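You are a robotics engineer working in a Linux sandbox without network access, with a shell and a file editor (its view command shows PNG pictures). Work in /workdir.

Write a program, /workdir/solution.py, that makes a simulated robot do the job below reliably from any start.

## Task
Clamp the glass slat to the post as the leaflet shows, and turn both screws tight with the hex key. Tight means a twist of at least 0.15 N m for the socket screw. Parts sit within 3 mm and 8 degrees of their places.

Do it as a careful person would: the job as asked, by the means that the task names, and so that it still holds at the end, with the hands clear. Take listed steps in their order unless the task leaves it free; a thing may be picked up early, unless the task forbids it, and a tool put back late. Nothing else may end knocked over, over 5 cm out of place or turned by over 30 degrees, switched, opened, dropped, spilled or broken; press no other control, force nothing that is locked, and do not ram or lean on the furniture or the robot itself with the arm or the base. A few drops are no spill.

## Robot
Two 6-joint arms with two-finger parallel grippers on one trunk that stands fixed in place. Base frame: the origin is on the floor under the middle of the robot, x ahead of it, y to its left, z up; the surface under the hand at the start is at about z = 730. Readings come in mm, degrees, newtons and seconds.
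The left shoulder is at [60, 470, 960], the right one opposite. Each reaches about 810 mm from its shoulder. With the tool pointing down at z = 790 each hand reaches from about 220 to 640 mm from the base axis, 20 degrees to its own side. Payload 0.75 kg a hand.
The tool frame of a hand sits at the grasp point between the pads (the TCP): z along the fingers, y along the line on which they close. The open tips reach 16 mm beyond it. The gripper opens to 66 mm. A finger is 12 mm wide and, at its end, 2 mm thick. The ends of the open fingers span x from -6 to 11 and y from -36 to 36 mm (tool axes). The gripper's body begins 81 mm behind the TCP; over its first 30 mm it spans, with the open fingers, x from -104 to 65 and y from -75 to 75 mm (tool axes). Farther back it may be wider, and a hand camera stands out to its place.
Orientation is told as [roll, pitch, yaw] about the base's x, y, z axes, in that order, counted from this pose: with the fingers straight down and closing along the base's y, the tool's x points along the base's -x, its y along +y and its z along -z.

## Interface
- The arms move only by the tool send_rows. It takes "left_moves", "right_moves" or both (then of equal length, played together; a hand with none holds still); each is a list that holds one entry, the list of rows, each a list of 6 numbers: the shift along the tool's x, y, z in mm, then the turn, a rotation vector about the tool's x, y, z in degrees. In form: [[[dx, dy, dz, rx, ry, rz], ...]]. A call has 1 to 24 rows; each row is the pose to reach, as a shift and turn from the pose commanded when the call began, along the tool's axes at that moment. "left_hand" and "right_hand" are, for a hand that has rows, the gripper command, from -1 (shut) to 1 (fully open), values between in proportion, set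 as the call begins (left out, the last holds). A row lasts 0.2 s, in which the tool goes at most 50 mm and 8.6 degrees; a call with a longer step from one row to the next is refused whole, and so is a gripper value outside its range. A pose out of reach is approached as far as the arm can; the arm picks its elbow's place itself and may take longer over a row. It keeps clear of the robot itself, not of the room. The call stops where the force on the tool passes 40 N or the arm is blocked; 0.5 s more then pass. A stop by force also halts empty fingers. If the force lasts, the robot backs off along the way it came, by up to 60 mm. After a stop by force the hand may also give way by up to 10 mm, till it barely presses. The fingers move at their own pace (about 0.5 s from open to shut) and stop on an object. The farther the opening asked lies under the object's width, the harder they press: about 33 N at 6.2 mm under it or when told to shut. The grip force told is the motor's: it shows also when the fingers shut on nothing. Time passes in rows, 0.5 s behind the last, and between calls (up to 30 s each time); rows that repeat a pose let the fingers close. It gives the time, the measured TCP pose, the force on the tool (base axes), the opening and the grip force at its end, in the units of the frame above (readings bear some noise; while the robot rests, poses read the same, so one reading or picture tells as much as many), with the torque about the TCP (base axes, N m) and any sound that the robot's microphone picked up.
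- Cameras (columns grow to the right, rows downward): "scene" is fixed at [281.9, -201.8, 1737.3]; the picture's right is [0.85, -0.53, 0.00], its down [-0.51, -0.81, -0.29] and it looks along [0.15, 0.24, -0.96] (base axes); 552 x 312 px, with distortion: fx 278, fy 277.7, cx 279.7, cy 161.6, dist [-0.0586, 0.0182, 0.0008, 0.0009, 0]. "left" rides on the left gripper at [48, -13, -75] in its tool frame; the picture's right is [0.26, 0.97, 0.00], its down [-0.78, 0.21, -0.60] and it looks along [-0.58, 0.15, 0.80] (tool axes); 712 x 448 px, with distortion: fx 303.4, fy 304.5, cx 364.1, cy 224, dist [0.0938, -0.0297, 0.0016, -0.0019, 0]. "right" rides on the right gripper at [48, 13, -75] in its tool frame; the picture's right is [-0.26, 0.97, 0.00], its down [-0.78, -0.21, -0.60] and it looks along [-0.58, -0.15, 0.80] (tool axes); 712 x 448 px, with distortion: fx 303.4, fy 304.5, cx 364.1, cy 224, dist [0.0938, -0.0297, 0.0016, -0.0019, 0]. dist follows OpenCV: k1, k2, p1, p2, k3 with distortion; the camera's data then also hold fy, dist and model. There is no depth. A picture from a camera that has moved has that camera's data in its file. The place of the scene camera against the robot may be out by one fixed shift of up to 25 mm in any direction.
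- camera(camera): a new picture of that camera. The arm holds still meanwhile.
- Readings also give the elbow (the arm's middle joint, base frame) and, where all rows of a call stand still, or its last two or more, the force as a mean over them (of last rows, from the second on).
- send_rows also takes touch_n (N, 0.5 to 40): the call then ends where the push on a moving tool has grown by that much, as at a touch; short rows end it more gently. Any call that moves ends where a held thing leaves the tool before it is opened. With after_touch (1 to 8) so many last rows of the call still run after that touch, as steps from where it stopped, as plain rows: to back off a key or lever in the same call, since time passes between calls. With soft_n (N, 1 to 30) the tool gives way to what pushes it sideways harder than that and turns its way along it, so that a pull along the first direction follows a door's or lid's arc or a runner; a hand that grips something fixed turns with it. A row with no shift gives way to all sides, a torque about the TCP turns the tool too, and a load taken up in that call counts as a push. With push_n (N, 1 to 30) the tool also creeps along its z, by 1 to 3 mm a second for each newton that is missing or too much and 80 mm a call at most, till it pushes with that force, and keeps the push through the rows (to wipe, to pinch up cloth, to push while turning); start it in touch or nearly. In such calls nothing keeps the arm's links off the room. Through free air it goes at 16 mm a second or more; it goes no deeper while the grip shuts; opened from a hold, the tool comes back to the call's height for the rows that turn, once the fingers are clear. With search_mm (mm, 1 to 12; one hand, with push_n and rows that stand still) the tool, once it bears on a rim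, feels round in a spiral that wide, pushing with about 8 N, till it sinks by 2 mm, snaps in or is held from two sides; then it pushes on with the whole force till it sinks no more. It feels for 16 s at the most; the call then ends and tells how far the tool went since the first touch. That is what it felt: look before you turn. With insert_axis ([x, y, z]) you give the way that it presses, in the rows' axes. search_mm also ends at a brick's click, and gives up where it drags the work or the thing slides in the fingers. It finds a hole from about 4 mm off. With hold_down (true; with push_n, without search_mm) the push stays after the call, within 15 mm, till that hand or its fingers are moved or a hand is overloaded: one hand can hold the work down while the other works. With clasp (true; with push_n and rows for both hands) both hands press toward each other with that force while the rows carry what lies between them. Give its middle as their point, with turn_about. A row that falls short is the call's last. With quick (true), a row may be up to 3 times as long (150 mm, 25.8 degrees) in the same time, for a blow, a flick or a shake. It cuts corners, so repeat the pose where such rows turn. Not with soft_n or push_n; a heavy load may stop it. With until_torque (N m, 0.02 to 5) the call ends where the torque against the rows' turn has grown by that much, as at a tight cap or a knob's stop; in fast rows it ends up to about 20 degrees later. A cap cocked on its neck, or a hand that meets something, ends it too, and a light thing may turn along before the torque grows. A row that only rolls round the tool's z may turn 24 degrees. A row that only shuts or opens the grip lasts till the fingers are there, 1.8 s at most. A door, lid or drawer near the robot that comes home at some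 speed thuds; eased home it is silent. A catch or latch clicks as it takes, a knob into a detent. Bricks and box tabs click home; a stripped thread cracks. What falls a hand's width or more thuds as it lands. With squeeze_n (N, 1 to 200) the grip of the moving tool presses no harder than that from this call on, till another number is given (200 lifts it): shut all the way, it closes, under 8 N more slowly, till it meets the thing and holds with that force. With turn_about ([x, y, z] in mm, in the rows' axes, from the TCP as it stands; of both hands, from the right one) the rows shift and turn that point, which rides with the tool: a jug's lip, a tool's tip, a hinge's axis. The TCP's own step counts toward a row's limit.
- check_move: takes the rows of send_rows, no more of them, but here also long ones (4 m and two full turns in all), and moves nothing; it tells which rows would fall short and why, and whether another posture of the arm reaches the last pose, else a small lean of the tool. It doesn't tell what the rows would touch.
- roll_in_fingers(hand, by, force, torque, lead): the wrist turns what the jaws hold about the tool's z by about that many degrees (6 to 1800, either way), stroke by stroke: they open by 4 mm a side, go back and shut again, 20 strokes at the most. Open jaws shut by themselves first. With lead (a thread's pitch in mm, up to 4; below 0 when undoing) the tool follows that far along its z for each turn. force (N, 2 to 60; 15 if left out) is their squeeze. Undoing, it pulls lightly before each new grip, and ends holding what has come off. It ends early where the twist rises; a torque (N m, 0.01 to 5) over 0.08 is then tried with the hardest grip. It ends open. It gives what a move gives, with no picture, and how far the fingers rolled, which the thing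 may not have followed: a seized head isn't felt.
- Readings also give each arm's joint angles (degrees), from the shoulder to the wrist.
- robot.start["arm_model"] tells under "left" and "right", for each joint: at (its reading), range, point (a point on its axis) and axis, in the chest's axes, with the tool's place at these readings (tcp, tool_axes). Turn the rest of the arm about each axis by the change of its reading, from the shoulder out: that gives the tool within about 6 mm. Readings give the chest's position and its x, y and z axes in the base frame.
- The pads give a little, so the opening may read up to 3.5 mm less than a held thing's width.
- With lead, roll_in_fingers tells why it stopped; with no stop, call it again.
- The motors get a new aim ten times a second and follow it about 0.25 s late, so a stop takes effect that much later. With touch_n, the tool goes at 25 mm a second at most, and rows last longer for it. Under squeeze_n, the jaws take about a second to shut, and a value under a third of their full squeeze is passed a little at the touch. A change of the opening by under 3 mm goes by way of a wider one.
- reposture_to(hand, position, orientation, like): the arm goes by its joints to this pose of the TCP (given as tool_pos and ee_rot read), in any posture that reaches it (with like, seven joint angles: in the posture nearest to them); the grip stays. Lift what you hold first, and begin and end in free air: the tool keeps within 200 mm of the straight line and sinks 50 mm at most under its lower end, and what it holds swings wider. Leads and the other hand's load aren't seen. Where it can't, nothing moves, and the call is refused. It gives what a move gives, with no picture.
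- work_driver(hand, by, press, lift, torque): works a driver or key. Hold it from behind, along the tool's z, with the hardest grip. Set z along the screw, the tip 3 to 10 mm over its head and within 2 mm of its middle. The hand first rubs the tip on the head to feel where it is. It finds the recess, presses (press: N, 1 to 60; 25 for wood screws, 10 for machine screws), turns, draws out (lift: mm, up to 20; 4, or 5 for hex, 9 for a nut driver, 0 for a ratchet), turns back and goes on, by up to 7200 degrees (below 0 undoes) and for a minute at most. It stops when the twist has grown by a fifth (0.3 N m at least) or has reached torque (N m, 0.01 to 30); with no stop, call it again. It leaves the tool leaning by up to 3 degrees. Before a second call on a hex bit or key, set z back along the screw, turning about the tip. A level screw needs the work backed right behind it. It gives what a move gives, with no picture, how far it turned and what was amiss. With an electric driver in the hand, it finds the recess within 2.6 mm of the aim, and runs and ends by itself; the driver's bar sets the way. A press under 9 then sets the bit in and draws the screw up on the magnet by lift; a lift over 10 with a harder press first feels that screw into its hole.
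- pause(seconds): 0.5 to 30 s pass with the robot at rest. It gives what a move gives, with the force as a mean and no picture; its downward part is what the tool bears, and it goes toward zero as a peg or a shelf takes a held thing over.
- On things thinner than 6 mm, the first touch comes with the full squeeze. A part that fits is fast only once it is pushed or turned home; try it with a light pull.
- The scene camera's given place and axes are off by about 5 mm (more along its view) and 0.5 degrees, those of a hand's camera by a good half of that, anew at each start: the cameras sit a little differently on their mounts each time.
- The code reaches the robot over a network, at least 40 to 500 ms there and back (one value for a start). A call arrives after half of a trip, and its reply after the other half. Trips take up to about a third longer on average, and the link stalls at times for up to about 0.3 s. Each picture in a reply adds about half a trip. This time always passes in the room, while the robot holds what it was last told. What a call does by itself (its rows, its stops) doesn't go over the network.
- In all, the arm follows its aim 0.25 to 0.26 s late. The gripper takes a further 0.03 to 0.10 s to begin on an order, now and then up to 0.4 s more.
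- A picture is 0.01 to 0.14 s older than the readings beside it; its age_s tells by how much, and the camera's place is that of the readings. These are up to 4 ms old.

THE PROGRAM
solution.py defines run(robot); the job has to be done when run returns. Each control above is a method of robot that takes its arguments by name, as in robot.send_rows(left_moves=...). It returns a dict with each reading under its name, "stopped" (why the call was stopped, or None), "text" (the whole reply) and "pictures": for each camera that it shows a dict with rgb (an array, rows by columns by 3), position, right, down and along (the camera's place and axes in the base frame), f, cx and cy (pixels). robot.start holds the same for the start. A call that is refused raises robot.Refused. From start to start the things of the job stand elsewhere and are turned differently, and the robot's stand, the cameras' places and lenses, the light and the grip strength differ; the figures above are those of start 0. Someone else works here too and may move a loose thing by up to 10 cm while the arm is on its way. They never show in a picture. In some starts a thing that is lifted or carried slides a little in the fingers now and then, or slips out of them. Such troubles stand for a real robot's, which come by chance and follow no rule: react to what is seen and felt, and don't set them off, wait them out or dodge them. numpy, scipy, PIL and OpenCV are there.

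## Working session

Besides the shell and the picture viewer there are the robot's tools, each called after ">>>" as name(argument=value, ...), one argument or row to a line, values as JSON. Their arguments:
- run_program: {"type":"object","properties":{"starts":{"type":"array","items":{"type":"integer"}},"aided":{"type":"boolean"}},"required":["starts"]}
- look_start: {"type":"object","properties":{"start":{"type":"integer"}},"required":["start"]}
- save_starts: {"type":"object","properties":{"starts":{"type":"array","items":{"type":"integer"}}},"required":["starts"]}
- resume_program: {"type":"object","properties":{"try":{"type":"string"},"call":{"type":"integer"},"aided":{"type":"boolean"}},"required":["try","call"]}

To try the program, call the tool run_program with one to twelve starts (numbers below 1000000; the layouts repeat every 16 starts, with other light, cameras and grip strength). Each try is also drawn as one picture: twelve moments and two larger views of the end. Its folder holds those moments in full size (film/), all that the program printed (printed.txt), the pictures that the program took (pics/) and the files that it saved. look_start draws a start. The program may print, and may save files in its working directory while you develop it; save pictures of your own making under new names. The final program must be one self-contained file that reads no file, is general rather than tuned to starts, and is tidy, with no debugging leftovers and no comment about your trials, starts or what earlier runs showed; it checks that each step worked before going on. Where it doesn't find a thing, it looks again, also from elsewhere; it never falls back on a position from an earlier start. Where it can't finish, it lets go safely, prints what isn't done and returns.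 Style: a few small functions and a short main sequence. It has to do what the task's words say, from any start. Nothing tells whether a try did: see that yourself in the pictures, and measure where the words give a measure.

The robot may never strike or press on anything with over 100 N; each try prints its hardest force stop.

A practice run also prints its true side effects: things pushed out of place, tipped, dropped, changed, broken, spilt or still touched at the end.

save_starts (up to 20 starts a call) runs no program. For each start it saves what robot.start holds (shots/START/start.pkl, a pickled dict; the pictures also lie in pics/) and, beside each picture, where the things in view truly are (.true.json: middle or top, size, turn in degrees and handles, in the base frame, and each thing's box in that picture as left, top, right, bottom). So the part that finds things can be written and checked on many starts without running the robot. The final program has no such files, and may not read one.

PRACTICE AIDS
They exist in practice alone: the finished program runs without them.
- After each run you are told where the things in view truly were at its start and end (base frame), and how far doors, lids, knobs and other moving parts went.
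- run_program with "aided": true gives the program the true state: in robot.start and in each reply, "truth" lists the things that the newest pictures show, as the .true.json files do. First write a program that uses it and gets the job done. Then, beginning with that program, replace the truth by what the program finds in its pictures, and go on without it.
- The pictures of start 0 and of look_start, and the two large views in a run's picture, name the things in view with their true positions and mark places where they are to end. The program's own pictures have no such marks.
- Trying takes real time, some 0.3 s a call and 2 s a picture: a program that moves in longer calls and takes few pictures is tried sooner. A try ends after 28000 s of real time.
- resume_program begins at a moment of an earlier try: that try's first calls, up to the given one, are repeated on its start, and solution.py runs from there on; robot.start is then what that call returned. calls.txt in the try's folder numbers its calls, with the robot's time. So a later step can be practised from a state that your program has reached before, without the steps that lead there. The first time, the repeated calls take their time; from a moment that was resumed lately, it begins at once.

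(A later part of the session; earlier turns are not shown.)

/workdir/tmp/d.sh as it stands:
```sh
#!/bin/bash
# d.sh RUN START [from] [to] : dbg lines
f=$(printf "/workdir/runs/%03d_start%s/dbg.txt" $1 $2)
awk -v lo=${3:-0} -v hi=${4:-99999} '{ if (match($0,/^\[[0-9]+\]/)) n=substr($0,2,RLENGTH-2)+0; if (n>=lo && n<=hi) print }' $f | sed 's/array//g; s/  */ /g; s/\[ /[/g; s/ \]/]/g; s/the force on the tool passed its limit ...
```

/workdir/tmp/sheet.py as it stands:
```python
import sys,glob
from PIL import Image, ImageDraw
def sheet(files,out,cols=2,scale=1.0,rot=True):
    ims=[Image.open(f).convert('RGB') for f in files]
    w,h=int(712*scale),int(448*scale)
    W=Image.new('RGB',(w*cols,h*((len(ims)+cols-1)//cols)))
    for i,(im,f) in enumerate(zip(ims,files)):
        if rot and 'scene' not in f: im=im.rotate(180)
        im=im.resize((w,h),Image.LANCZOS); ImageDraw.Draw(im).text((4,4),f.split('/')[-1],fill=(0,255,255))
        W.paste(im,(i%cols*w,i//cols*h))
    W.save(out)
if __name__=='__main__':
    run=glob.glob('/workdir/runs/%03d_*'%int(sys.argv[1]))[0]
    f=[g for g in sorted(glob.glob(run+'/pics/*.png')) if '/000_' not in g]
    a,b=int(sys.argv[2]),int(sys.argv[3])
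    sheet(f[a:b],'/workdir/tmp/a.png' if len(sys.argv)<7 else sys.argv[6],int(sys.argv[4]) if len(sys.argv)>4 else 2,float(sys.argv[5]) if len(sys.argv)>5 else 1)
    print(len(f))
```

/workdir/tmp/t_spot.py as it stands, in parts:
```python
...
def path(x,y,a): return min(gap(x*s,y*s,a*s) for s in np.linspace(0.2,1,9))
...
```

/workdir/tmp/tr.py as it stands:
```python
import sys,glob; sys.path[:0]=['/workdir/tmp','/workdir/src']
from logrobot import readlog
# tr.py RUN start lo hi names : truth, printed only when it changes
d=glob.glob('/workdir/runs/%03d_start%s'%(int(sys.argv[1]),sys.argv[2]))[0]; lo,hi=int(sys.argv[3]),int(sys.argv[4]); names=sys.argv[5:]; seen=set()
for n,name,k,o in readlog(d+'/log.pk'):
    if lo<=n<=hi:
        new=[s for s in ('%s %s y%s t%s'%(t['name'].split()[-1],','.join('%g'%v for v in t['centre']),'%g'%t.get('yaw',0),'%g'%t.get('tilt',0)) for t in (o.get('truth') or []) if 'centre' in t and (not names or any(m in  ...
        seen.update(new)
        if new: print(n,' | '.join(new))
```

```bash
cd /workdir && python3 tmp/tr.py 53 83 340 420 pad post pin jig | cut -c1-200 | head -30; W=130 bash tmp/d.sh 53 83 350 410; python3 - <<'E'
import sys; sys.path[:0]=['/workdir/tmp']
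from sheet import sheet
import glob
d='/workdir/runs/053_start83/'
f=[g for g in sorted(glob.glob(d+'v0[34]*.jpg')) if 362<=int(g[-12:].split('v')[1][:4])<=378]
sheet(f[:6],'/workdir/tmp/a.png',2,1.0)
E
```

```text
340 post 520,347,780 y-92 t0 | pin 486,286,775 y95 t0 | pad 319,670,753 y-92 t0 | pin 489,410,786 y122 t1 | pad 389,667,753 y-92 t0 | jig 505,348,759 y-92 t0
341 pin 489,411,781 y122 t0
342 pin 489,411,778 y122 t0
343 pin 489,411,776 y122 t0
344 pin 489,411,775 y122 t1
346 pin 489,411,775 y122 t0
359 pad 318,670,776 y-92 t0
360 pad 319,671,796 y-92 t0
361 pin 486,286,776 y95 t1 | pad 482,266,776 y-92 t43
417 pad 388,669,753 y-92 t0
420 pad 388,670,777 y-92 t0
[350] refit pad 0.93 [-1.35 3.89 0.38 -0.26]
[352] refit pad 0.92 [-0.01 -0.19 -0.05 -0.]
[355] reach pad [0.42 0.4 0.93 -0. -0.05 -0.1]
[357] width 38.7 40
[358] gripped 0.92 [-0.06 -0.01 0.73 -0.09 -0.26 0.11] [-0.68 -0.01 -0.83]
[359] lift [0.58 0.7 1.42 0.08 -0.01 0.09]
[361] ! send_rows stopped in row 18 (left hand): the held thing left the tool; the commanded pose is now the measured one | 
[361] MISHAP stopped in row 18 (left hand): the held thing left the tool
[363] open 26.1 [-0.9 -0.2 -0.1] [489.88 292.37 831.29]
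[364] off [-3.28 0.16 -11.37 0.31 1.17 -0.02]
[366] refit jig 0.83 [0.51 0.41 -0.01 -0.08]
[368] refit pad 0.14 [-0.51 5.89 0.61 1.06]
[370] find pad 0 0.33 [483.8 285.96 769.87]
[372] find pad 1 0.22 [661.02 287.71 749.75]
[374] find pad 2 0.37 [487.26 302.38 780.44]
[376] find pad 3 0.24 [477.63 844.38 749.27]
[378] find pad 4 0.33 [495.06 842.37 750.79]
[380] find pad 5 0.16 [487.82 258.63 760.13]
[382] find pad 6 0.28 [300.7 137.51 759.36]
[384] find pad 7 0.06 [412.69 657.08 741.97]
[386] find pad 8 0.35 [263.21 -82.18 749.93]
[388] find pad 9 0.21 [433.73 875.35 750.7]
[390] find pad 10 0.42 [483.3 301.83 783.8]
[392] find pad 11 0.49 [676.91 270.99 749.47]
[394] find pad 12 0.33 [485.33 426.16 780.11]
[396] find pad 13 0.16 [485.67 94.68 782.91]
[398] find pad 14 0.23 [642.04 664.68 750.27]
[400] find pad 15 0.64 [725.02 292.9 750.07]
[402] close 0.52 [726.07 294.25 747.27] 7 10 0.44 0.73
[404] find pad 16 0.35 [713.71 281.85 728.88]
[406] find pad 17 0.26 [653.84 635.74 749.82]
[408] find pad 18 0.46 [825.59 33.62 750.59]
[410] find pad 19 0.42 [718.24 655.35 750.63]
[410] CRASH steps.py 45, in go g_handle.py 345, in persist f_things.py 287, in find d_arm.Trouble: the pad is not to be found
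[410] MARK pad1
```

View /workdir/tmp/a.png

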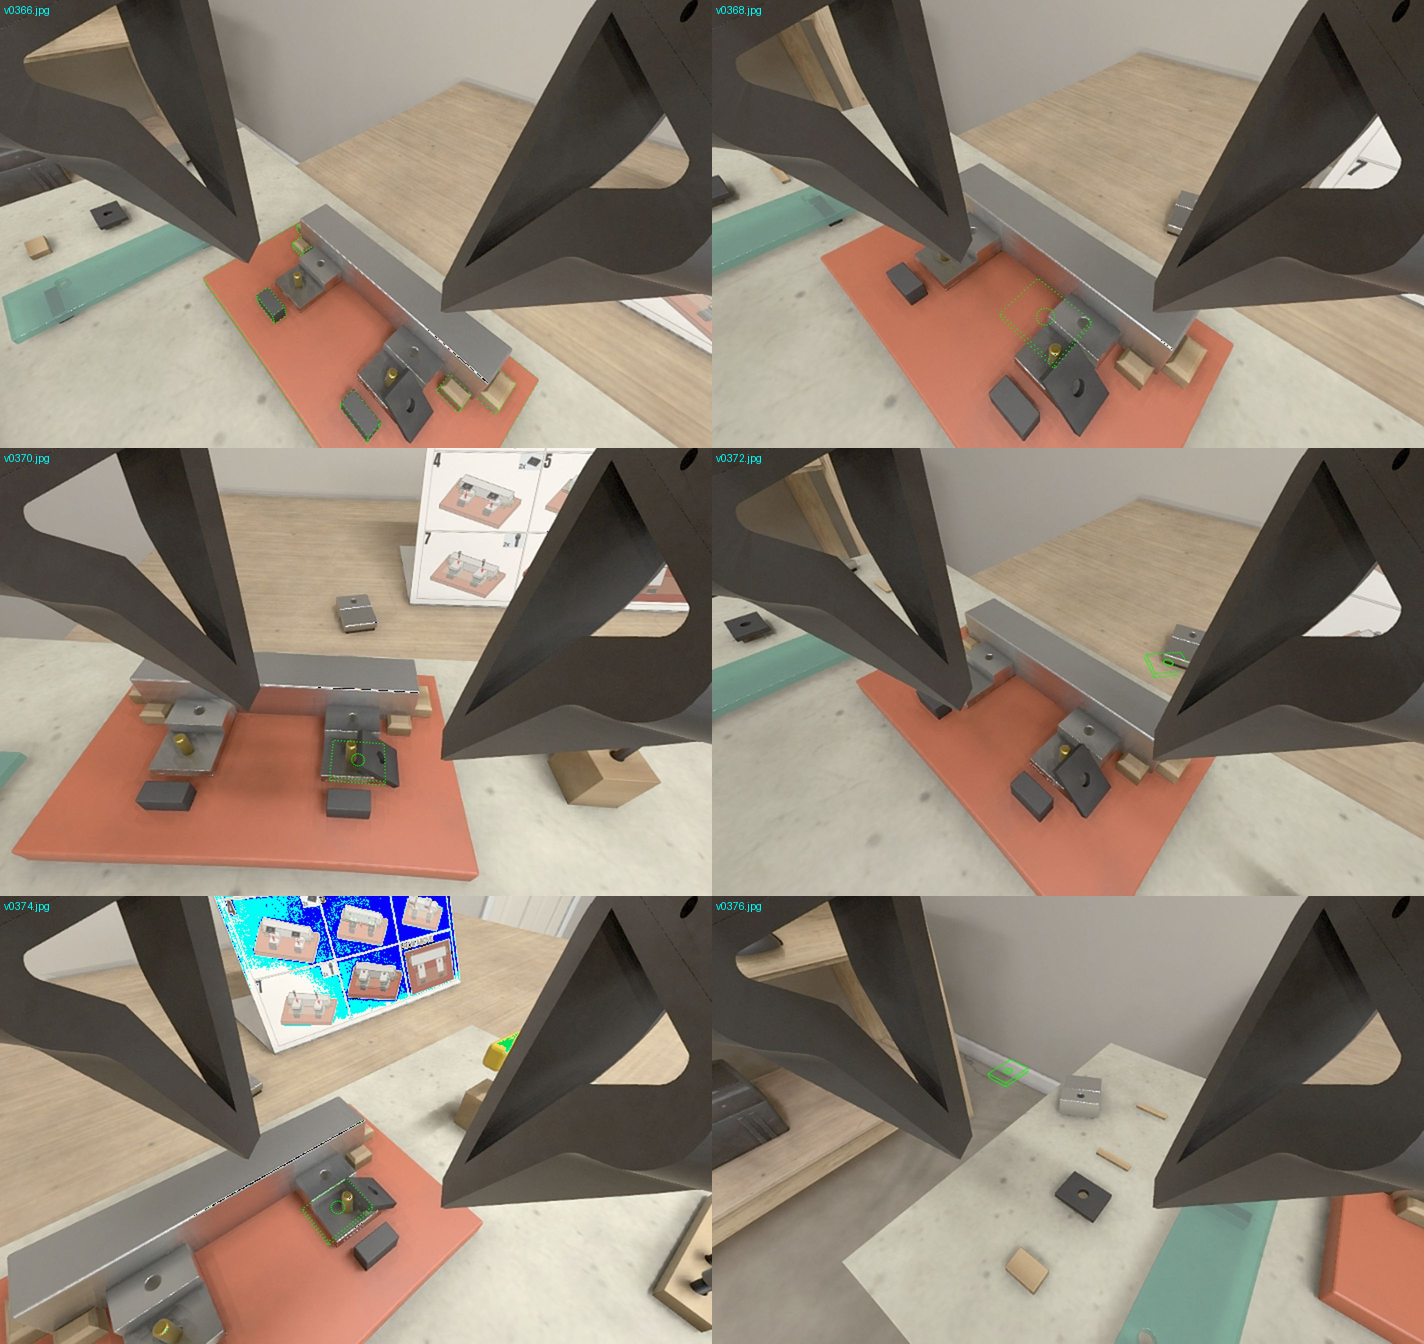

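```bash
cd /workdir && W=100 bash tmp/d.sh 53 79 560 1000 | grep "MARK\|feel\|sighted\| t \|rolled\|thread" | awk '/feel/{printf "(%s %s)", $6, $NF; next} /sighted/{printf "\n%s tilt %s ", $1, $NF; next} {printf " %s", $0}' | tr -d '[]'; echo; python3 tmp/tr.py 53 79 600 1000 screw | cut -c1-100 | tr '\n' ';' | cut -c1-1800; grep -n "def inv\|^inv\|import" src/a_geometry.py
```

```text
 562 rolled -0.4 -0.98 -2.18 12.7 0.02 567 rolled 0.32 -1.16 2.33 12.4 0.0 574 rolled 1.09 -0.8 -1. 12.5 0.03 576 MARK screws
606 tilt 4.21 (-0.19 3.7)(3.39 5.6)
634 tilt 0.29 (-1.78 14.)(3.38 10.1) 646 t -84.03 1.69 0.19 17.1 647 t -80.67 1.82 0.25 17.1 648 t -77.3 1.95 0.34 17.2
662 tilt 0.36 (-1.67 12.)(-1.09 13.5)(-0.39 9.3)(0.62 11.7)(2.33 14.4)(3.76 8.4)
691 tilt 2.33 (10.55 20.2)
718 tilt 11.34 (9.04 -0.8)
742 tilt 11.17 (6.77 1.1)
767 tilt 11.01 (6.85 2.7)
791 tilt 10.75 (6.26 0.8)
819 tilt 10.54 (6.18 2.6)
843 tilt 10.39 (7.05 0.7)
867 tilt 10.18 (6.12 -1.7)
895 tilt 11.74 (9.85 -1.)
943 tilt 2.7 (2.19 8.6)(6.34 7.9) 957 t -82.77 1.49 0.12 17.3 958 t -79.95 2.17 0.29 17.3 959 t -76.4 2.12 0.35 17.3
973 tilt 0.56 (0.55 4.6)(10.47 2.4) 998 MARK tight
600 screw 525,291,791 y168 t0 | screw 526,415,792 y156 t0;616 screw 525,291,791 y154 t0;618 screw 525,291,791 y156 t0;619 screw 525,291,791 y155 t0;620 screw 525,291,791 y20 t0;621 screw 525,291,791 y-109 t0;642 screw 525,291,791 y-89 t0;644 screw 525,291,791 y-113 t0;647 screw 525,291,791 y-116 t0;648 screw 525,291,791 y-119 t0;670 screw 526,415,792 y154 t0;671 screw 526,415,792 y155 t0;672 screw 526,415,792 y152 t0;673 screw 526,415,792 y153 t0;675 screw 526,415,792 y157 t0;677 screw 526,415,791 y32 t0;678 screw 526,415,791 y-103 t0;679 screw 526,415,791 y-102 t0;680 screw 526,415,791 y-100 t0;701 screw 525,291,790 y-119 t0 | screw 526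,415,791 y-99 t0;704 screw 526,415,791 y-151 t0;952 screw 526,415,791 y-131 t0;955 screw 526,415,791 y-161 t0;958 screw 526,415,791 y-163 t0;959 screw 527,415,791 y-165 t0;
7:import copy
8:import re
9:from contextlib import suppress
11:import cv2
12:import numpy as np
13:from scipy.spatial.transform import Rotation
15:from devtools import dbg, snap, mark  #DBG
36:def inv(T):
```

```bash
cd /workdir && sed -n '/^class View/,$p' src/b_vision.py; sed -n '/^LYING/,/^$/p' src/c_shapes.py; sed -n '/^def spread/,/^$/p' src/*.py; cat tmp/logrobot.py | head -60
```

```text
class View:
    """A picture, the pose of its camera, and which pixels show the room rather than the fingers."""

    def __init__(self, picture, camera=None, gains=1.0):
        self.rgb = np.float32(np.asarray(picture["rgb"]) * gains)
        self.focal = np.array([picture["f"], picture.get("fy", picture["f"])])
        self.centre = np.array([picture["cx"], picture["cy"]])
        self.dist = np.array(picture.get("dist", np.zeros(5)), float)
        axes = np.array([picture["right"], picture["down"], picture["along"]], float).T
        self.camera = pose(picture["position"], Rotation.from_matrix(axes).as_matrix()) if camera is None else camera
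        self.free = np.ones(self.rgb.shape[:2], np.uint8)
        self.tone = cv2.GaussianBlur(60 * np.log(self.rgb + 25), (0, 0), 0.7)

    def tint(self, colour):
        return colour(*np.moveaxis(self.rgb + 8, -1, 0)) & (self.free > 0)

    def only(self, mask):
        """The same view with no edges but those of the mask."""
        view = copy.copy(self)
        view.tone = cv2.GaussianBlur(np.float32(mask) * 60, (0, 0), 1.5)[..., None].repeat(2, 2)
        return view

    def without(self, others):
        """The same view, blind along the edges of the others (shape, pose)."""
        view = copy.copy(self)
        view.free = self.free.copy()
        for shape, T in others:
            _, pixels, normals, _ = self.edges_of(shape, T, [other for other in others if other[1] is not T])
            along = 5 * normals[:, ::-1] * (1, -1)
            cv2.polylines(view.free, np.int32(np.stack([pixels - along, pixels + along], 1).round()), False, 0, 4)
        return view

    def project(self, points):
        p = carry(inv(self.camera), points)
        xy = np.clip(p[..., :2] / np.maximum(p[..., 2:], 1), -1.7, 1.7)
        x, y = xy[..., 0], xy[..., 1]
        k1, k2, p1, p2, k3 = self.dist
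        r = x * x + y * y
        gain = 1 + r * (k1 + r * (k2 + r * k3))
        bent = np.stack([x * gain + 2 * p1 * x * y + p2 * (r + 2 * x * x),
                         y * gain + p1 * (r + 2 * y * y) + 2 * p2 * x * y], -1)
        return np.where((r < 2.5)[..., None] & (p[..., 2:] > 1), bent * self.focal + self.centre, -99)

    def rays(self, pixels):
        seen = (np.asarray(pixels, float).reshape(-1, 1, 2) - self.centre) / self.focal
        xy = cv2.undistortPoints(seen, np.eye(3), self.dist).reshape(-1, 2)
        return unit(np.c_[xy, np.ones(len(xy))] @ self.camera[:3, :3].T)

    def sample(self, image, pixels, mode=cv2.INTER_LINEAR):
        grid = np.asarray(pixels, np.float32)
        if len(grid) == 0:
            return np.zeros(0)
        found = cv2.remap(image, grid.reshape(len(grid), -1, 2), None, mode)
        return found.reshape(grid.shape[:-1] + image.shape[2:])

    def shows(self, pixels, border=4):
        inside = ((pixels > border) & (pixels < np.array(self.free.shape[::-1]) - 1 - border)).all(-1)
        return inside & (self.sample(self.free, pixels, cv2.INTER_NEAREST) > 0)

    def open_to(self, points, others, margin=0.3):
        """Which of the points none of the others (shape, pose) hides."""
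        free, margin = np.ones(len(points), bool), np.array([margin, margin, 0.3])
        for other, place in others:
            free &= ~other.hides(carry(inv(place), self.camera[:3, 3]), carry(inv(place), points), margin)
        return free

    def edges_of(self, shape, T, others=(), through=False):
        """The shape's visible edge points in the room, their pixels, normals in the picture and weights."""
        points, tangents, weight = shape.outline(carry(inv(T), self.camera[:3, 3]))
        points, tangents = carry(T, points), tangents @ T[:3, :3].T
        pixels = self.project(points)
        along = self.project(points + 0.5 * tangents) - pixels
        keep = (weight > 0) & (self.shows(pixels) | through & (pixels[:, 0] != -99)) & (np.linalg.norm(along, axis=1) > 0.08)
        keep &= self.open_to(points, others)
        return points[keep], pixels[keep], unit(along[keep]) @ [[0, 1], [-1, 0]], weight[keep]

    def steps(self, pixels, normals, reach):
        """Offsets along the normals, and how sharply the picture changes across each."""
        offsets = np.arange(-reach - 1, reach + 1.01, 0.5)
        line = pixels[:, None] + offsets[:, None] * normals[:, None]
        side = normals[:, None] @ [[0, 1.5], [-1.5, 0]]
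        tone = sum(self.sample(self.tone, line + k * side) for k in (-1, 0, 1)) / 3
        change = np.sqrt(((tone[:, 2:] - tone[:, :-2]) ** 2).mean(2))
        return offsets[1:-1], change * self.shows(line[:, 1:-1], 2)

    def match(self, pixels, normals, reach):
        """For each edge point, the offset to the likeliest edge of the picture, and its strength."""
        offsets, change = self.steps(pixels, normals, reach)
        left, mid, right = change[:, :-2], change[:, 1:-1], change[:, 2:]
        peak = (mid >= left) & (mid > right) & (left > 0) & (right > 0)
        strength = peak * mid ** 2 / (mid ** 2 + 6)
        best = (strength * mid ** 0.3 * np.exp(-(offsets[1:-1] / reach) ** 2)).argmax(1)
        at = np.arange(len(best)), best
        bend = np.minimum(left[at] - 2 * mid[at] + right[at], -1e-6)
        return offsets[1:-1][best] + np.clip(0.25 * (left[at] - right[at]) / bend, -0.3, 0.3), strength[at]

    def slopes(self, points, normals, origin):
        """How far each edge point moves along its normal per mm and per degree of a twist about origin."""
        here = self.project(points)
        shift = np.stack([((self.project(points + 0.1 * e) - here) * normals).sum(1) for e in (X, Y, Z)], 1) * 10
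        return np.c_[shift, np.radians(np.cross(points - origin, shift))]

    def fit(self, shape, guess, spread, others=(), reaches=(8, 6, 4, 3, 2, 2), start=None):
        """The pose near guess (spread: its covariance) that lays the shape on the picture's edges, and the
        share of its visible edges that are found."""
        prior = np.linalg.inv(spread + 1e-6 * np.eye(6))
        T = guess if start is None else start
        for reach in reaches:
            points, pixels, normals, weight = self.edges_of(shape, T, others)
            if len(points) < 8:
                return guess, 0.0
            offset, strength = self.match(pixels, normals, reach)
            slope, step = self.slopes(points, normals, T[:3, 3]), np.zeros(6)
            for scale in (0.6, 0.4, 0.25):
                trust = weight * strength / (1 + ((offset - slope @ step) / (scale * reach)) ** 2) ** 2 * 2 / reach
                step = np.linalg.solve(slope.T @ (trust[:, None] * slope) + prior,
                                       slope.T @ (trust * offset) + prior @ twist(T, guess))
            T = moved(T, step)
        hit = strength * (abs(offset - slope @ step) < 1.2)
        return T, (weight * hit).sum() / (weight.sum() + 3 + max(0, shape.due - weight.sum()) / 2)

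    def best_fit(self, shape, guess, spread, starts, others=(), reaches=(8, 6, 4, 3, 2, 2)):
        return max((self.fit(shape, guess, spread, others, reaches, start) for start in starts), key=lambda fit: fit[1])

    def sweep(self, shape, T, others=(), reach=30):
        """T shifted across the view to where its outline best meets the picture's edges."""
        points, pixels, normals, weight = self.edges_of(shape, T, others)
        if len(points) < 8:
            return T
        offsets, change = self.steps(pixels, normals, 1.5 * reach)
        change = cv2.GaussianBlur(change ** 2 / (change ** 2 + 12), (0, 0), sigmaX=2.5, sigmaY=0.01)
        axis = np.arange(-reach, reach + 1, 1.5)
        shifts = np.stack(np.meshgrid(axis, axis), -1).reshape(-1, 2)
        column = np.clip(np.rint((shifts @ normals.T - offsets[0]) * 2).astype(int), 0, len(offsets) - 1)
        score = change[np.arange(len(points)), column] @ weight * (1 - 0.1 * (shifts ** 2).sum(1) / reach ** 2)
        middle = np.median(pixels, 0)
        a, b = self.rays([middle, middle + shifts[score.argmax()]])
        return moved(T, (b - a) * np.median(np.linalg.norm(points - self.camera[:3, 3], axis=1)))

    def creases(self, grain):
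        """How plain an edge is near each cell of grain pixels, for eight directions of its normal."""
        dx, dy = (cv2.Sobel(self.tone, cv2.CV_32F, *order, scale=1 / 8) for order in ((1, 0), (0, 1)))
        xx, yy, xy = (dx * dx).mean(2), (dy * dy).mean(2), (dx * dy).mean(2)
        angle, plain = np.arctan2(2 * xy, xx - yy) / 2, self.free * (xx + yy) / (xx + yy + 6)
        plain[[0, -1]] = plain[:, [0, -1]] = 0
        maps = [cv2.dilate(plain * np.cos(angle - k * np.pi / 8) ** 8, np.ones((grain + 1, grain + 1))) for k in range(8)]
        return np.array([cv2.blur(np.float32(one), (grain + 1, grain + 1))[::grain, ::grain] for one in maps])

    def scan(self, shape, rests, middle, reach, tint):
        """Rough poses of a shape that lies in one of the rests within reach of middle, the likeliest first."""
        grain = int(np.clip(shape.radius / 12, 2, 6))
        creases, tint, found = self.creases(grain), cv2.blur(np.float32(tint), (3, 3))[::grain, ::grain], []
        offsets = square(5 * grain + 15, 1.3 * grain)

        def cells(points):
            at = np.rint(self.project(points + offsets[:, None]) / grain).astype(int)
            return np.clip(at[..., 1], 0, len(tint) - 1), np.clip(at[..., 0], 0, tint.shape[1] - 1)

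        for spot in square(reach, 10 * grain + 30) + (*middle[:2], 0):
            origin = spot + (0, 0, rests[0][2, 3])
            outside = (abs(self.project(origin) - self.centre) > self.centre + 30).any()
            if outside or np.linalg.norm(origin - self.camera[:3, 3]) > 480:
                continue
            for rest in rests:
                T = moved(rest, spot)
                colour = tint[cells(carry(T, shape.skin))].mean(1)
                if colour.max() < 0.2:
                    continue
                points, _, normals, weight = self.edges_of(shape, T, through=True)
                if len(points) > 8:
                    points, normals, weight = (v[::1 + len(v) // 70] for v in (points, normals, weight))
                    bins = np.rint(np.arctan2(normals[:, 1], normals[:, 0]) * 8 / np.pi).astype(int) % 8
                    score = creases[(bins, *cells(points))] @ weight / weight.sum() * (0.2 + colour)
                    found.append((score.max(), moved(T, offsets[score.argmax()])))
        return [T for _, T in sorted(found, key=lambda one: -one[0])]


def square(half, step):
    axis = np.arange(-(half // step), half // step + 1) * step
    return np.stack(np.meshgrid(axis, axis, 0.0), -1).reshape(-1, 3)


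def spread(*sigmas):
    return np.diag(np.square(np.array(sigmas, float)))


def swing(T, frame, *sigmas):
    """The covariance of T that comes of shifts along, and turns about, the axes of a frame."""
    lever = np.eye(6)
    lever[:3, 3:] = np.radians(np.cross(np.eye(3), T[:3, 3] - frame[:3, 3])).T
    lever = lever @ np.kron(np.eye(2), frame[:3, :3])
    return lever @ spread(*sigmas) @ lever.T
LYING = {PIN: (pose((0, 0, 4), turn(Y, -90)), [(-18, 0, 8), (-12.5, 0, 8)]),       # fallen over: pose, grips (x, yaw, width)
         SCREW: (pose((0, 0, 3.3), turn(Y, -83)), [(-26.3, 0, 13), (-13, 0, 8)]),
         KEY: (pose((0, 0, 3), turn(Y, -86.5)), [(-56, 0, 6.5), (-99, 90, 18)])}

def spread(*sigmas):
    return np.diag(np.square(np.array(sigmas, float)))

import pickle,cv2,numpy as np,io,os,devtools
class Log:
    """dev wrapper: counts calls, streams replies to log.pk (pictures as png)"""
    def __init__(s,robot,first=0):
        s._r=robot; s.start=robot.start; s.Refused=robot.Refused; s.calls=first; s.f=open('log.pk','wb'); s.truth={}; s.put('start',{},robot.start)
        devtools.ON[0]=True; devtools.ROBOT[0]=s
    def put(s,name,k,o):
        o=dict(o)
        if o.get('pictures'): o['pictures']={c:{**p,'rgb':cv2.imencode('.jpg',np.ascontiguousarray(p['rgb']),[1,97,cv2.IMWRITE_JPEG_SAMPLING_FACTOR,cv2.IMWRITE_JPEG_SAMPLING_FACTOR_444])[1]} for c,p in o['pictures'].items()}
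        pickle.dump((s.calls,name,k,o),s.f); s.f.flush()
    def __getattr__(s,name):
        if name.startswith('__'): raise AttributeError(name)
        f=getattr(s._r,name)
        def call(**k):
            o=f(**k); s.calls+=1; s.put(name,k,o); s.last=o
            if name=='send_rows' and (o['stopped'] or 'push_n' in k or 'short by' in o['text']) or name not in('send_rows','camera'): devtools.dbg('  !',name,o['stopped'],'|',' '.join(l for l in o['text'].split('\n') if not l.startswith(('left_','right_','chest','time','truth','left joints','right joints','stops so far','stopped in')))[:600])
            return o
        return call
    def save(s,name,state):
        class P(pickle.Pickler):
            def persistent_id(_,o): return 'robot' if o is s else None
        P(open(f'state_{s.calls:04d}_{name}.pkl','wb')).dump(state)
    def load(s,path):
        class U(pickle.Unpickler):
            def persistent_load(_,i): return s
        return U(open(path,'rb')).load()
def readlog(path):
    f=open(path,'rb')
    while True:
        try: n,name,k,o=pickle.load(f)
        except EOFError: return
        for p in (o.get('pictures') or {}).values(): p['rgb']=cv2.imdecode(p['rgb'],1)
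        yield n,name,k,o
```

```bash
cd /workdir && W=120 bash tmp/d.sh 53 79 681 752 | grep -v "ease\|refit post"; python3 tmp/tr.py 53 79 676 756 key | cut -c1-100 | tr '\n' ';' | sed 's/key //g'; echo; W=120 bash tmp/d.sh 53 79 920 944 | grep -v "ease\|refit post"; sed -n 36,40p src/a_geometry.py
```

```text
[682] out 13.77 [-0.8 0.3 -5.3]
[686] shaft 0.91 [-5.03 -1.94]
[688] shaft 0.94 [1.96 2.56]
[690] shaft 0.95 [-2.97 -0.75]
[691] hold key 0.52 0.73 17.1 [0.52 0.31 -4.08 0. -0.17 -0.58]
[691] sighted [3.54 2.12 0.03 -1.3 2.35 0.] [3.53 1.54 98.25] 2.33
[700] hover [-0.72 -1.14 -4.52 -0.11 0.42 -0.]
[701] feel 2.2 [7.28 -5.91 10.55 -0.64 -2.08 -0.13] [-3.1 2.9 20.2]
[709] out 8.73 [-0.3 0.1 -4.4]
[713] shaft 0.78 [5.45 4.13]
[715] shaft 0.91 [9.12 6.03]
[717] shaft 0.87 [-17.78 -10.29]
[718] hold key 0.39 0.39 14.9 [-0.33 -0.09 -0. -0. 0. -0.13]
[718] sighted [13.08 -10.72 -0.21 6.72 7.88 -0.01] [16.61 -9.18 98.05] 11.34
[724] hover [0.42 0.12 -0.27 0.05 0.05 0.03]
[725] feel 2.2 [4.52 -1.18 9.04 -0.51 -1.53 -0.19] [-7.9 1.5 -0.8]
[733] out 14.78 [1.2 0.8 -4.6]
[737] shaft 0.85 [-1.9 -0.49]
[739] shaft 0.85 [-0.58 0.38]
[741] shaft 0.86 [-0.43 0.48]
[742] hold key 0.35 0.35 14.9 [-0.08 -0.1 0. -0. 0. -0.04]
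[742] sighted [0.2 0.93 0.04 -0.59 0.12 0.] [16.81 -8.25 98.09] 11.17
[749] hover [-0.75 -0.21 1.01 -0.43 0.17 0.23]
[750] feel 2.2 [1.83 -0.23 6.77 -0.49 -0.72 0.26] [-3.4 0.4 1.1]
676 526,413,861 y114 t2;677 525,415,857 y-26 t2;678 525,415,857 y-161 t1;679 525,415,857 y-160 t1;680 525,415,857 y-158 t1;682 526,413,870 y-158 t1;683 525,413,895 y-158 t1;684 508,216,916 y-149 t3;685 508,215,916 y-149 t3;686 509,215,916 y-149 t3;687 506,216,914 y-30 t3;688 506,215,914 y-30 t2;689 505,211,914 y90 t2;691 505,210,914 y90 t2;692 506,210,914 y90 t2;693 529,412,879 y114 t4;695 528,413,863 y114 t4;697 529,411,862 y115 t2;698 530,411,862 y115 t1;699 529,412,862 y115 t2;700 528,413,862 y114 t4;701 525,416,861 y115 t8;702 524,418,861 y115 t11;704 512,417,853 y-29 t12;705 521,425,853 y-161 t12;706 522,425,853 y-160 t12;707 522,425,853 y-157 t12;709 521,425,861 y-157 t11;710 520,425,900 y-157 t11;711 508,218,924 y-150 t12;712 508,217,925 y-150 t12;714 499,211,924 y-30 t11;716 509,206,924 y90 t11;719 508,206,923 y90 t11;720 527,415,905 y113 t0;722 526,415,881 y113 t0;724 527,415,876 y113 t0;725 524,416,864 y113 t1;726 528,413,862 y112 t11;727 527,413,861 y112 t11;728 514,417,859 y-31 t12;729 525,422,859 y-161 t11;730 525,422,859 y-160 t11;731 524,422,859 y-158 t11;733 525,422,873 y-158 t11;734 525,421,915 y-158 t11;735 507,220,924 y-150 t11;736 508,220,924 y-150 t11;738 498,213,924 y-30 t11;740 508,207,924 y90 t11;744 525,416,904 y108 t0;746 526,414,882 y109 t0;747 526,414,881 y109 t0;748 529,414,877 y109 t1;749 528,414,874 y108 t1;750 526,414,867 y108 t1;751 529,410,865 y107 t11;752 527,410,863 y107 t11;753 517,415,862 y-36 t11;754 527,419,861 y-162 t11;755 526,419,861 y-160 t11;756 526,420,861 y-158 t11;
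[921] refit key 0.82 [0.44 0.16 -0.01 0.09]
[923] refit key 0.81 [-0.24 -0.2 -0.02 0.06]
[930] reach key [0.48 0.23 -1.14 -0.09 0.1 0.02]
[932] width 17.2 18
[933] gripped 0.68 [0.01 -0.25 0.1 -0. 0.01 0.23] [-0.09 -0.25 0.87]
[934] lift [-0.16 -0.2 -3.27 -0.2 0.34 -0.07]
[938] shaft 0.95 [-0.81 -0.46]
[940] shaft 0.91 [3.42 2.95]
[942] shaft 0.9 [-3.82 -1.9]
[943] hold key 0.37 0.71 17.2 [0.83 0.33 7.05 0. -0.03 0.47]
[943] sighted [4.12 -0.78 0.01 0.15 2.87 -0.01] [4.05 -1.06 110.12] 2.7
def inv(T):
    return pose(-T[:3, :3].T @ T[:3, 3], T[:3, :3].T)


def carry(T, points):
```

```bash
cd /workdir && ls -t tmp/*.py | head -30 | tr '\n' ' '; grep -l "readlog" tmp/*.py | tr '\n' ' '; ls runs/052_start*/log.pk | tr '\n' ' '; grep -l "cover is not to be found" runs/0[45]*/dbg.txt; cat tmp/dev.py | head -60
```

```text
tmp/ky2.py tmp/ky.py tmp/ff2.py tmp/prs.py tmp/fold.py tmp/ff.py tmp/hov.py tmp/steps.py tmp/mv2.py tmp/mv.py tmp/cm.py tmp/e5.py tmp/cq.py tmp/cn2.py tmp/cn.py tmp/cj.py tmp/col.py tmp/hm4.py tmp/e4.py tmp/hm3.py tmp/hm2.py tmp/hm.py tmp/mkheld.py tmp/t56c.py tmp/slend.py tmp/t56b.py tmp/t56.py tmp/offl.py tmp/camtrack.py tmp/e3.py tmp/an10.py tmp/an11.py tmp/an12.py tmp/an13.py tmp/an9.py tmp/harv.py tmp/k2.py tmp/lagfit.py tmp/lg.py tmp/logrobot.py tmp/replay.py tmp/tr.py tmp/views.py runs/052_start1001/log.pk runs/052_start1003/log.pk runs/052_start1004/log.pk runs/052_start1028/log.pk runs/052_start1036/log.pk runs/052_start1046/log.pk runs/052_start1056/log.pk runs/052_start1067/log.pk runs/052_start1083/log.pk runs/052_start1088/log.pk runs/052_start1095/log.pk runs/052_start1096/log.pk runs/052_start1067/dbg.txt
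runs/052_start1095/dbg.txt
import sys,pickle,glob,json
sys.path.insert(0,'/workdir/src')
from b_vision import *
np.set_printoptions(suppress=True,precision=2,linewidth=200)
def draw(v,items,scale=1,crop=None,gamma=0.7):
    im=(255*(v.rgb/255.)**gamma).astype(np.uint8)
    x0,y0=0,0
    if crop: x0,y0=crop[:2]; im=im[crop[1]:crop[3],crop[0]:crop[2]]
    im=cv2.resize(im,None,fx=scale,fy=scale,interpolation=cv2.INTER_CUBIC)
    cols=[(0,255,0),(0,255,255),(255,0,255),(255,255,0),(0,128,255)]
    for j,it in enumerate(items):
        _,px,n,w=v.edges_of(*it)
        for p in px: cv2.circle(im,tuple(np.int32(((p-[x0,y0]+.5)*scale-.5)*16)),10 if scale<3 else 16,cols[j%5],-1,cv2.LINE_AA,4)
    return im
def save(ims,cols=2,name='/workdir/tmp/a.png'):
    h=max(i.shape[0] for i in ims); w=max(i.shape[1] for i in ims)
    W=np.zeros((h*((len(ims)+cols-1)//cols),w*cols,3),np.uint8)
    for k,i in enumerate(ims): W[k//cols*h:k//cols*h+i.shape[0],k%cols*w:k%cols*w+i.shape[1]]=i
    cv2.imwrite(name,W[...,::-1])
def toolpose(st,s): return pose(st[s+'_tool_pos'],Rotation.from_euler('xyz',st[s+'_ee_rot'],degrees=True).as_matrix()@np.diag([-1.,1,-1]))
def logpics(path):
    log=pickle.load(open(path,'rb')); out=[]
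    if isinstance(log[0],dict): return [(L['side'],L['state'],L['pic'],L['truth']) for L in log]
    st=log[0][2]
    for n,k,o,note in log:
        if n=='camera': out.append((k['camera'],st,o['pictures'][k['camera']],o.get('truth')))
        elif 'left_tool_pos' in o: st=o
    return out
MOUNT={s:pose((48,sg*13,-75),Rotation.from_euler('ZXZ',[-90+sg*14.84,36.62,180],degrees=True).as_matrix()) for s,sg in (('left',-1),('right',1))}
def finger_shape(w):
    S=Shape()
    for sg in (-1,1):
        y=sg*w/2
        S.line((8.5,y,15.2),(-1.2,y,15.2),X,X,count=8,weight=2)
        S.line((-1.2,y,15.2),(-19.2,y+sg*4.96,-35),X,X,count=25)
        S.line((8.5,y+sg*2.3,15.2),(16.1,y+sg*18.1,-22),X,X,count=25)
    return S
def mount(st,side):
    v=View(st['pictures'][side],MOUNT[side]); S=finger_shape(st[side+'_width'])
    T,q=v.fit(S,np.eye(4),spread(3,3,3,.3,.3,.3),start=v.sweep(S,np.eye(4),reach=26))
    return inv(T)@MOUNT[side]
def handview(p,st,side,M):
    v=View(p,M); w=st[side+'_width']
    for sg in (-1,1):
        for part in ([(8.5,0,15.2),(8.5,2.3,15.2),(-1.2,0,15.2),(-1.2,2.3,15.2),(-19.2,5,-35),(-27,7,-57),(20,25,-40),(20,7,-40),(10,8,-57)],
                     [(22,6,-42),(22,27,-42),(25,6,-50),(25,27,-50),(25,6,-58),(25,27,-58),(20,6,-64),(20,27,-64),(20,7,-38),(20,27,-38),(0,8,-60)]):
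            c=carry(inv(M),(np.array(part)+[0,w/2,0])*[1,sg,1]); r=c[:,:2]/c[:,2:]
            px=r*(1+np.minimum((r**2).sum(1,keepdims=True),1)*0.07)*v.focal+v.centre
            cv2.fillConvexPoly(v.free,cv2.convexHull(np.int32(px.round())),0)
    v.free=cv2.erode(v.free,np.ones((7,7),np.uint8))
    v.camera=toolpose(st,side)@M
    return v
def topview(v,T,z,xr,yr,res):
    xs=np.arange(xr[1],xr[0],-res); ys=np.arange(yr[1],yr[0],-res)
    G=np.stack(np.broadcast_arrays(xs[:,None],ys[None],z),-1)
    return v.sample(v.rgb,v.project(carry(T,G))).astype(np.uint8)
def runviews(run,start):
    path=glob.glob(f'/workdir/runs/{run:03d}_start{start}/log.pkl')[0]
    st0=pickle.load(open(f'/workdir/shots/{start}/start.pkl','rb')); M={s:mount(st0,s) for s in ('left','right')}
    out=[]
```

```bash
cd /workdir && cat tmp/views.py; echo ----; cat tmp/offl.py; echo ----; cat tmp/replay.py; for s in 1067 1095; do grep "MISHAP\|CRASH\|MARK" runs/052_start$s/dbg.txt | cut -c1-50 | tr '\n' ';'; echo; done; python3 tmp/tr.py 52 1067 400 520 cover | tr '\n' ';'; echo; python3 tmp/tr.py 52 1095 420 600 cover | tr '\n' ';'
```

```text
import sys,glob,pickle; sys.path[:0]=['/workdir/tmp','/workdir/src']
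from steps import *
from logrobot import readlog
from dev import draw,save
class Fake:
    def camera(s,camera): return s.o
def bench_of(state):
    f=Fake()
    class U(pickle.Unpickler):
        def persistent_load(_,i): return f
    b=U(open(glob.glob('/workdir/runs/'+state+'.pkl')[0],'rb')).load(); refresh(b); return b,f
def views(run,start,state,calls=None):
    "yield n, arm, view, truth for the pictures of a run"
    b,f=bench_of(state)
    for a in b.arms: a.cargo=None
    for n,name,k,o in readlog('/workdir/runs/%03d_start%s/log.pk'%(run,start)):
        if name=='camera' and k['camera']!='scene' and (calls is None or n in calls):
            a=b.left if k['camera']=='left' else b.right; f.o=o; yield n,b,a,a.look(),o.get('truth')
        elif 'left_tool_pos' in o and 'left_moment' in o:
            for a in b.arms: a.read(o)
----
"""views from the pics folder of an unaided run, camera placed by fitting the post and jig"""
import sys,json,glob,pickle; sys.path[:0]=['/workdir/tmp','/workdir/src']
from i_job import *
from PIL import Image
np.set_printoptions(suppress=True,precision=2,linewidth=200)
class Fake:
    def camera(s,camera): return {'pictures':{camera:s.pic}}
def pic(d,n,side='left'):
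    p=json.load(open(f'{d}/pics/{n:03d}_{side}.json')); p['rgb']=np.array(Image.open(f'{d}/pics/{n:03d}_{side}.png').convert('RGB')); return p
def bench_at(d,post,width=66):
    r=Fake(); r.start=pickle.load(open('/workdir/shots/0/start.pkl','rb'))
    for side in('left','right'): r.start['pictures'][side]=pic(d,0,side)
    b=Bench(r); b.post.place=post; b.board=b.jig.place=post@flat(-45,0,-18); b.home=flat(583,10,BOARD)
    for t in (*b.ridges,b.rack,b.stand,b.rests,b.key): t.place=b.board@flat(*t.haunts[0],0)
    for ts,x,z in((b.pins,-62,2.5),(b.pads,-62,10),(b.covers,-33,20)):
        for t,y in zip(ts,CLAMPS): t.place=post@flat(x,y,z)
    b.glass.place=post@flat(-76.5,0,16)
    return b
def view(b,d,n,width=66,fix=None):
    b.robot.pic=p=pic(d,n); b.left.width=width; v=b.left.look(); v.camera=View(p).camera
    if fix is not None: v.camera=v.camera@fix
    return v
def settle(b,v,shift=10,deg=4):
    best=[]
    for th in(b.post,):
        doubt=swing(th.place,v.camera,shift,shift,shift,deg,deg,deg)
        starts=[th.place,v.sweep(th.shape,th.place,b.screens(th),60)]
        starts+=[moved(starts[1],o) for o in square(8,4)]
        best.append((*v.best_fit(th.shape,th.place,doubt,starts,b.screens(th),(12,8,6,4,3,2,2)),th))
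    T,m,th=max(best,key=lambda o:o[1]); v.camera=th.place@inv(T)@v.camera; return m
def draw(v,items,crop=None,scale=1):
    im=(255*(v.rgb/255)**0.7).astype(np.uint8).copy()
    if scale!=1: im=cv2.resize(im,None,fx=scale,fy=scale,interpolation=cv2.INTER_CUBIC)
    for (shape,T,oth),c in zip(items,[(0,255,0),(255,0,255),(0,255,255)]*3):
        if T is None: continue
        for q in v.edges_of(shape,T,oth)[1]: cv2.circle(im,tuple(np.int32((q+.5)*scale)),1,c,-1) if scale>1 else im.__setitem__((int(round(q[1])),int(round(q[0]))),c)
    if crop is not None:
        x,y,w,h=[int(k*scale) for k in crop]; im=cv2.getRectSubPix(im,(w,h),(x,y))
    return im[::-1,::-1]
def sheet(ims,cols):
    ims=list(ims)+[0*ims[0]]*(-len(ims)%cols)
    Image.fromarray(np.vstack([np.hstack(ims[i:i+cols]) for i in range(0,len(ims),cols)])).save('/workdir/tmp/a.png')
----
import sys,glob,pickle; sys.path[:0]=['/workdir/tmp','/workdir/src']
from logrobot import readlog
from dev import draw,save
from e_bench import *
class Fake:
    def camera(s,camera): return s.o
def state(path,R=None):
    class U(pickle.Unpickler):
        def persistent_load(_,i): return R
    return U(open(path,'rb')).load()
def views(d,lo=0,hi=9999):
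    """yield (call number, arm, view, truth) using the calibrated arms of the run"""
    R=Fake(); st=state(sorted(glob.glob(d+'/state_*'))[0],R); arms=st[0] if isinstance(st,tuple) else st.arms; A={a.side:a for a in arms}; truth={}
    for n,name,k,o in readlog(d+'/log.pk'):
        R.o=o
        if 'left_tool_pos' in o:
            for a in arms: a.read(o)
        if name=='camera' and k['camera']!='scene' and lo<=n<=hi: yield n,A[k['camera']],A[k['camera']].look(),o.get('truth'),st
[95] MARK found;[127] MARK stow1;[156] MARK stow2;[208] MARK slid;[234] MARK post;[258] MARK pin1;[284] MARK pins;[315] MARK pad1;[346] MARK pads;[372] MARK glass;[390] MISHAP test drop of cover;[445] MARK cover1;[447] MISHAP the cover is not where it was;[528] CRASH steps.py 45, in go g_handle.py 332, in;[528] MARK covers;[601] MARK screw1;[617] MISHAP the cover is not where it was;[652] MISHAP the cover is not where it was;[687] MISHAP the cover is not where it was;[722] MISHAP the cover is not where it was;[754] MISHAP the cover is not where it was;[788] MISHAP the cover is not where it was;[803] CRASH steps.py 45, in go g_handle.py 337, in;[806] MARK screws;[1010] MARK tight;[1037] MISHAP stopped in row 3 (right hand): the f;[1087] MARK home;
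[118] MARK found;[148] MARK stow1;[194] MARK stow2;[244] MARK slid;[275] MARK post;[306] MARK pin1;[338] MARK pins;[364] MARK pad1;[407] MARK pads;[435] MARK glass;[456] MISHAP test drop of cover;[537] CRASH steps.py 45, in go g_handle.py 332, in;[537] MARK cover1;[564] MARK covers;[582] MISHAP the cover is not where it was;[614] MISHAP the cover is not where it was;[645] MISHAP the cover is not where it was;[694] MISHAP no grip serves to fit the screw;[720] MISHAP the cover is not where it was;[762] MISHAP the cover is not where it was;[773] CRASH steps.py 45, in go g_handle.py 337, in;[776] MARK screw1;[857] MISHAP the screw is not at its place;[894] MARK screws;[894] CRASH steps.py 45, in go i_job.py 209, in ti;
400 cover 571,503,767 y105 t41 | cover 578,556,751 y-174 t7;418 cover 571,504,767 y104 t41 | cover 578,556,751 y-175 t7;421 cover 569,507,764 y100 t50 | cover 578,558,751 y-178 t7;423 cover 580,559,751 y-176 t7;426 cover 582,561,780 y-175 t8;427 cover 582,561,847 y-175 t8;428 cover 486,291,834 y-90 t2;429 cover 486,290,834 y-90 t2;430 cover 488,292,815 y-91 t1;431 cover 488,292,814 y-91 t1;432 cover 488,292,801 y-91 t0;433 cover 495,290,797 y-91 t0;434 cover 495,292,796 y-91 t0;435 cover 494,293,795 y-91 t0;436 cover 493,293,795 y-91 t0;437 cover 492,293,794 y-91 t0;438 cover 495,291,797 y-91 t0;439 cover 493,291,791 y-91 t1;440 cover 493,291,790 y-91 t0;441 cover 493,292,790 y-91 t0;443 cover 569,507,764 y100 t49;
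420 cover 592,595,751 y116 t7 | cover 356,759,751 y-168 t7;449 cover 591,595,752 y116 t8;450 cover 593,596,752 y116 t7;452 cover 592,596,778 y116 t8;453 cover 592,595,832 y116 t8;454 cover 572,525,827 y116 t7;455 cover 569,530,759 y110 t24;545 cover 354,759,751 y-168 t7;548 cover 351,756,774 y-168 t8;549 cover 352,757,835 y-168 t8;550 cover 481,419,837 y-90 t1;552 cover 483,421,816 y-90 t1;554 cover 483,422,801 y-90 t1;555 cover 487,420,796 y-90 t1;556 cover 488,420,796 y-90 t1;557 cover 486,420,790 y-90 t1;558 cover 488,420,790 y-90 t1;559 cover 488,420,790 y-90 t0;560 cover 487,421,790 y-90 t1;562 cover 487,419,790 y-89 t0;
```

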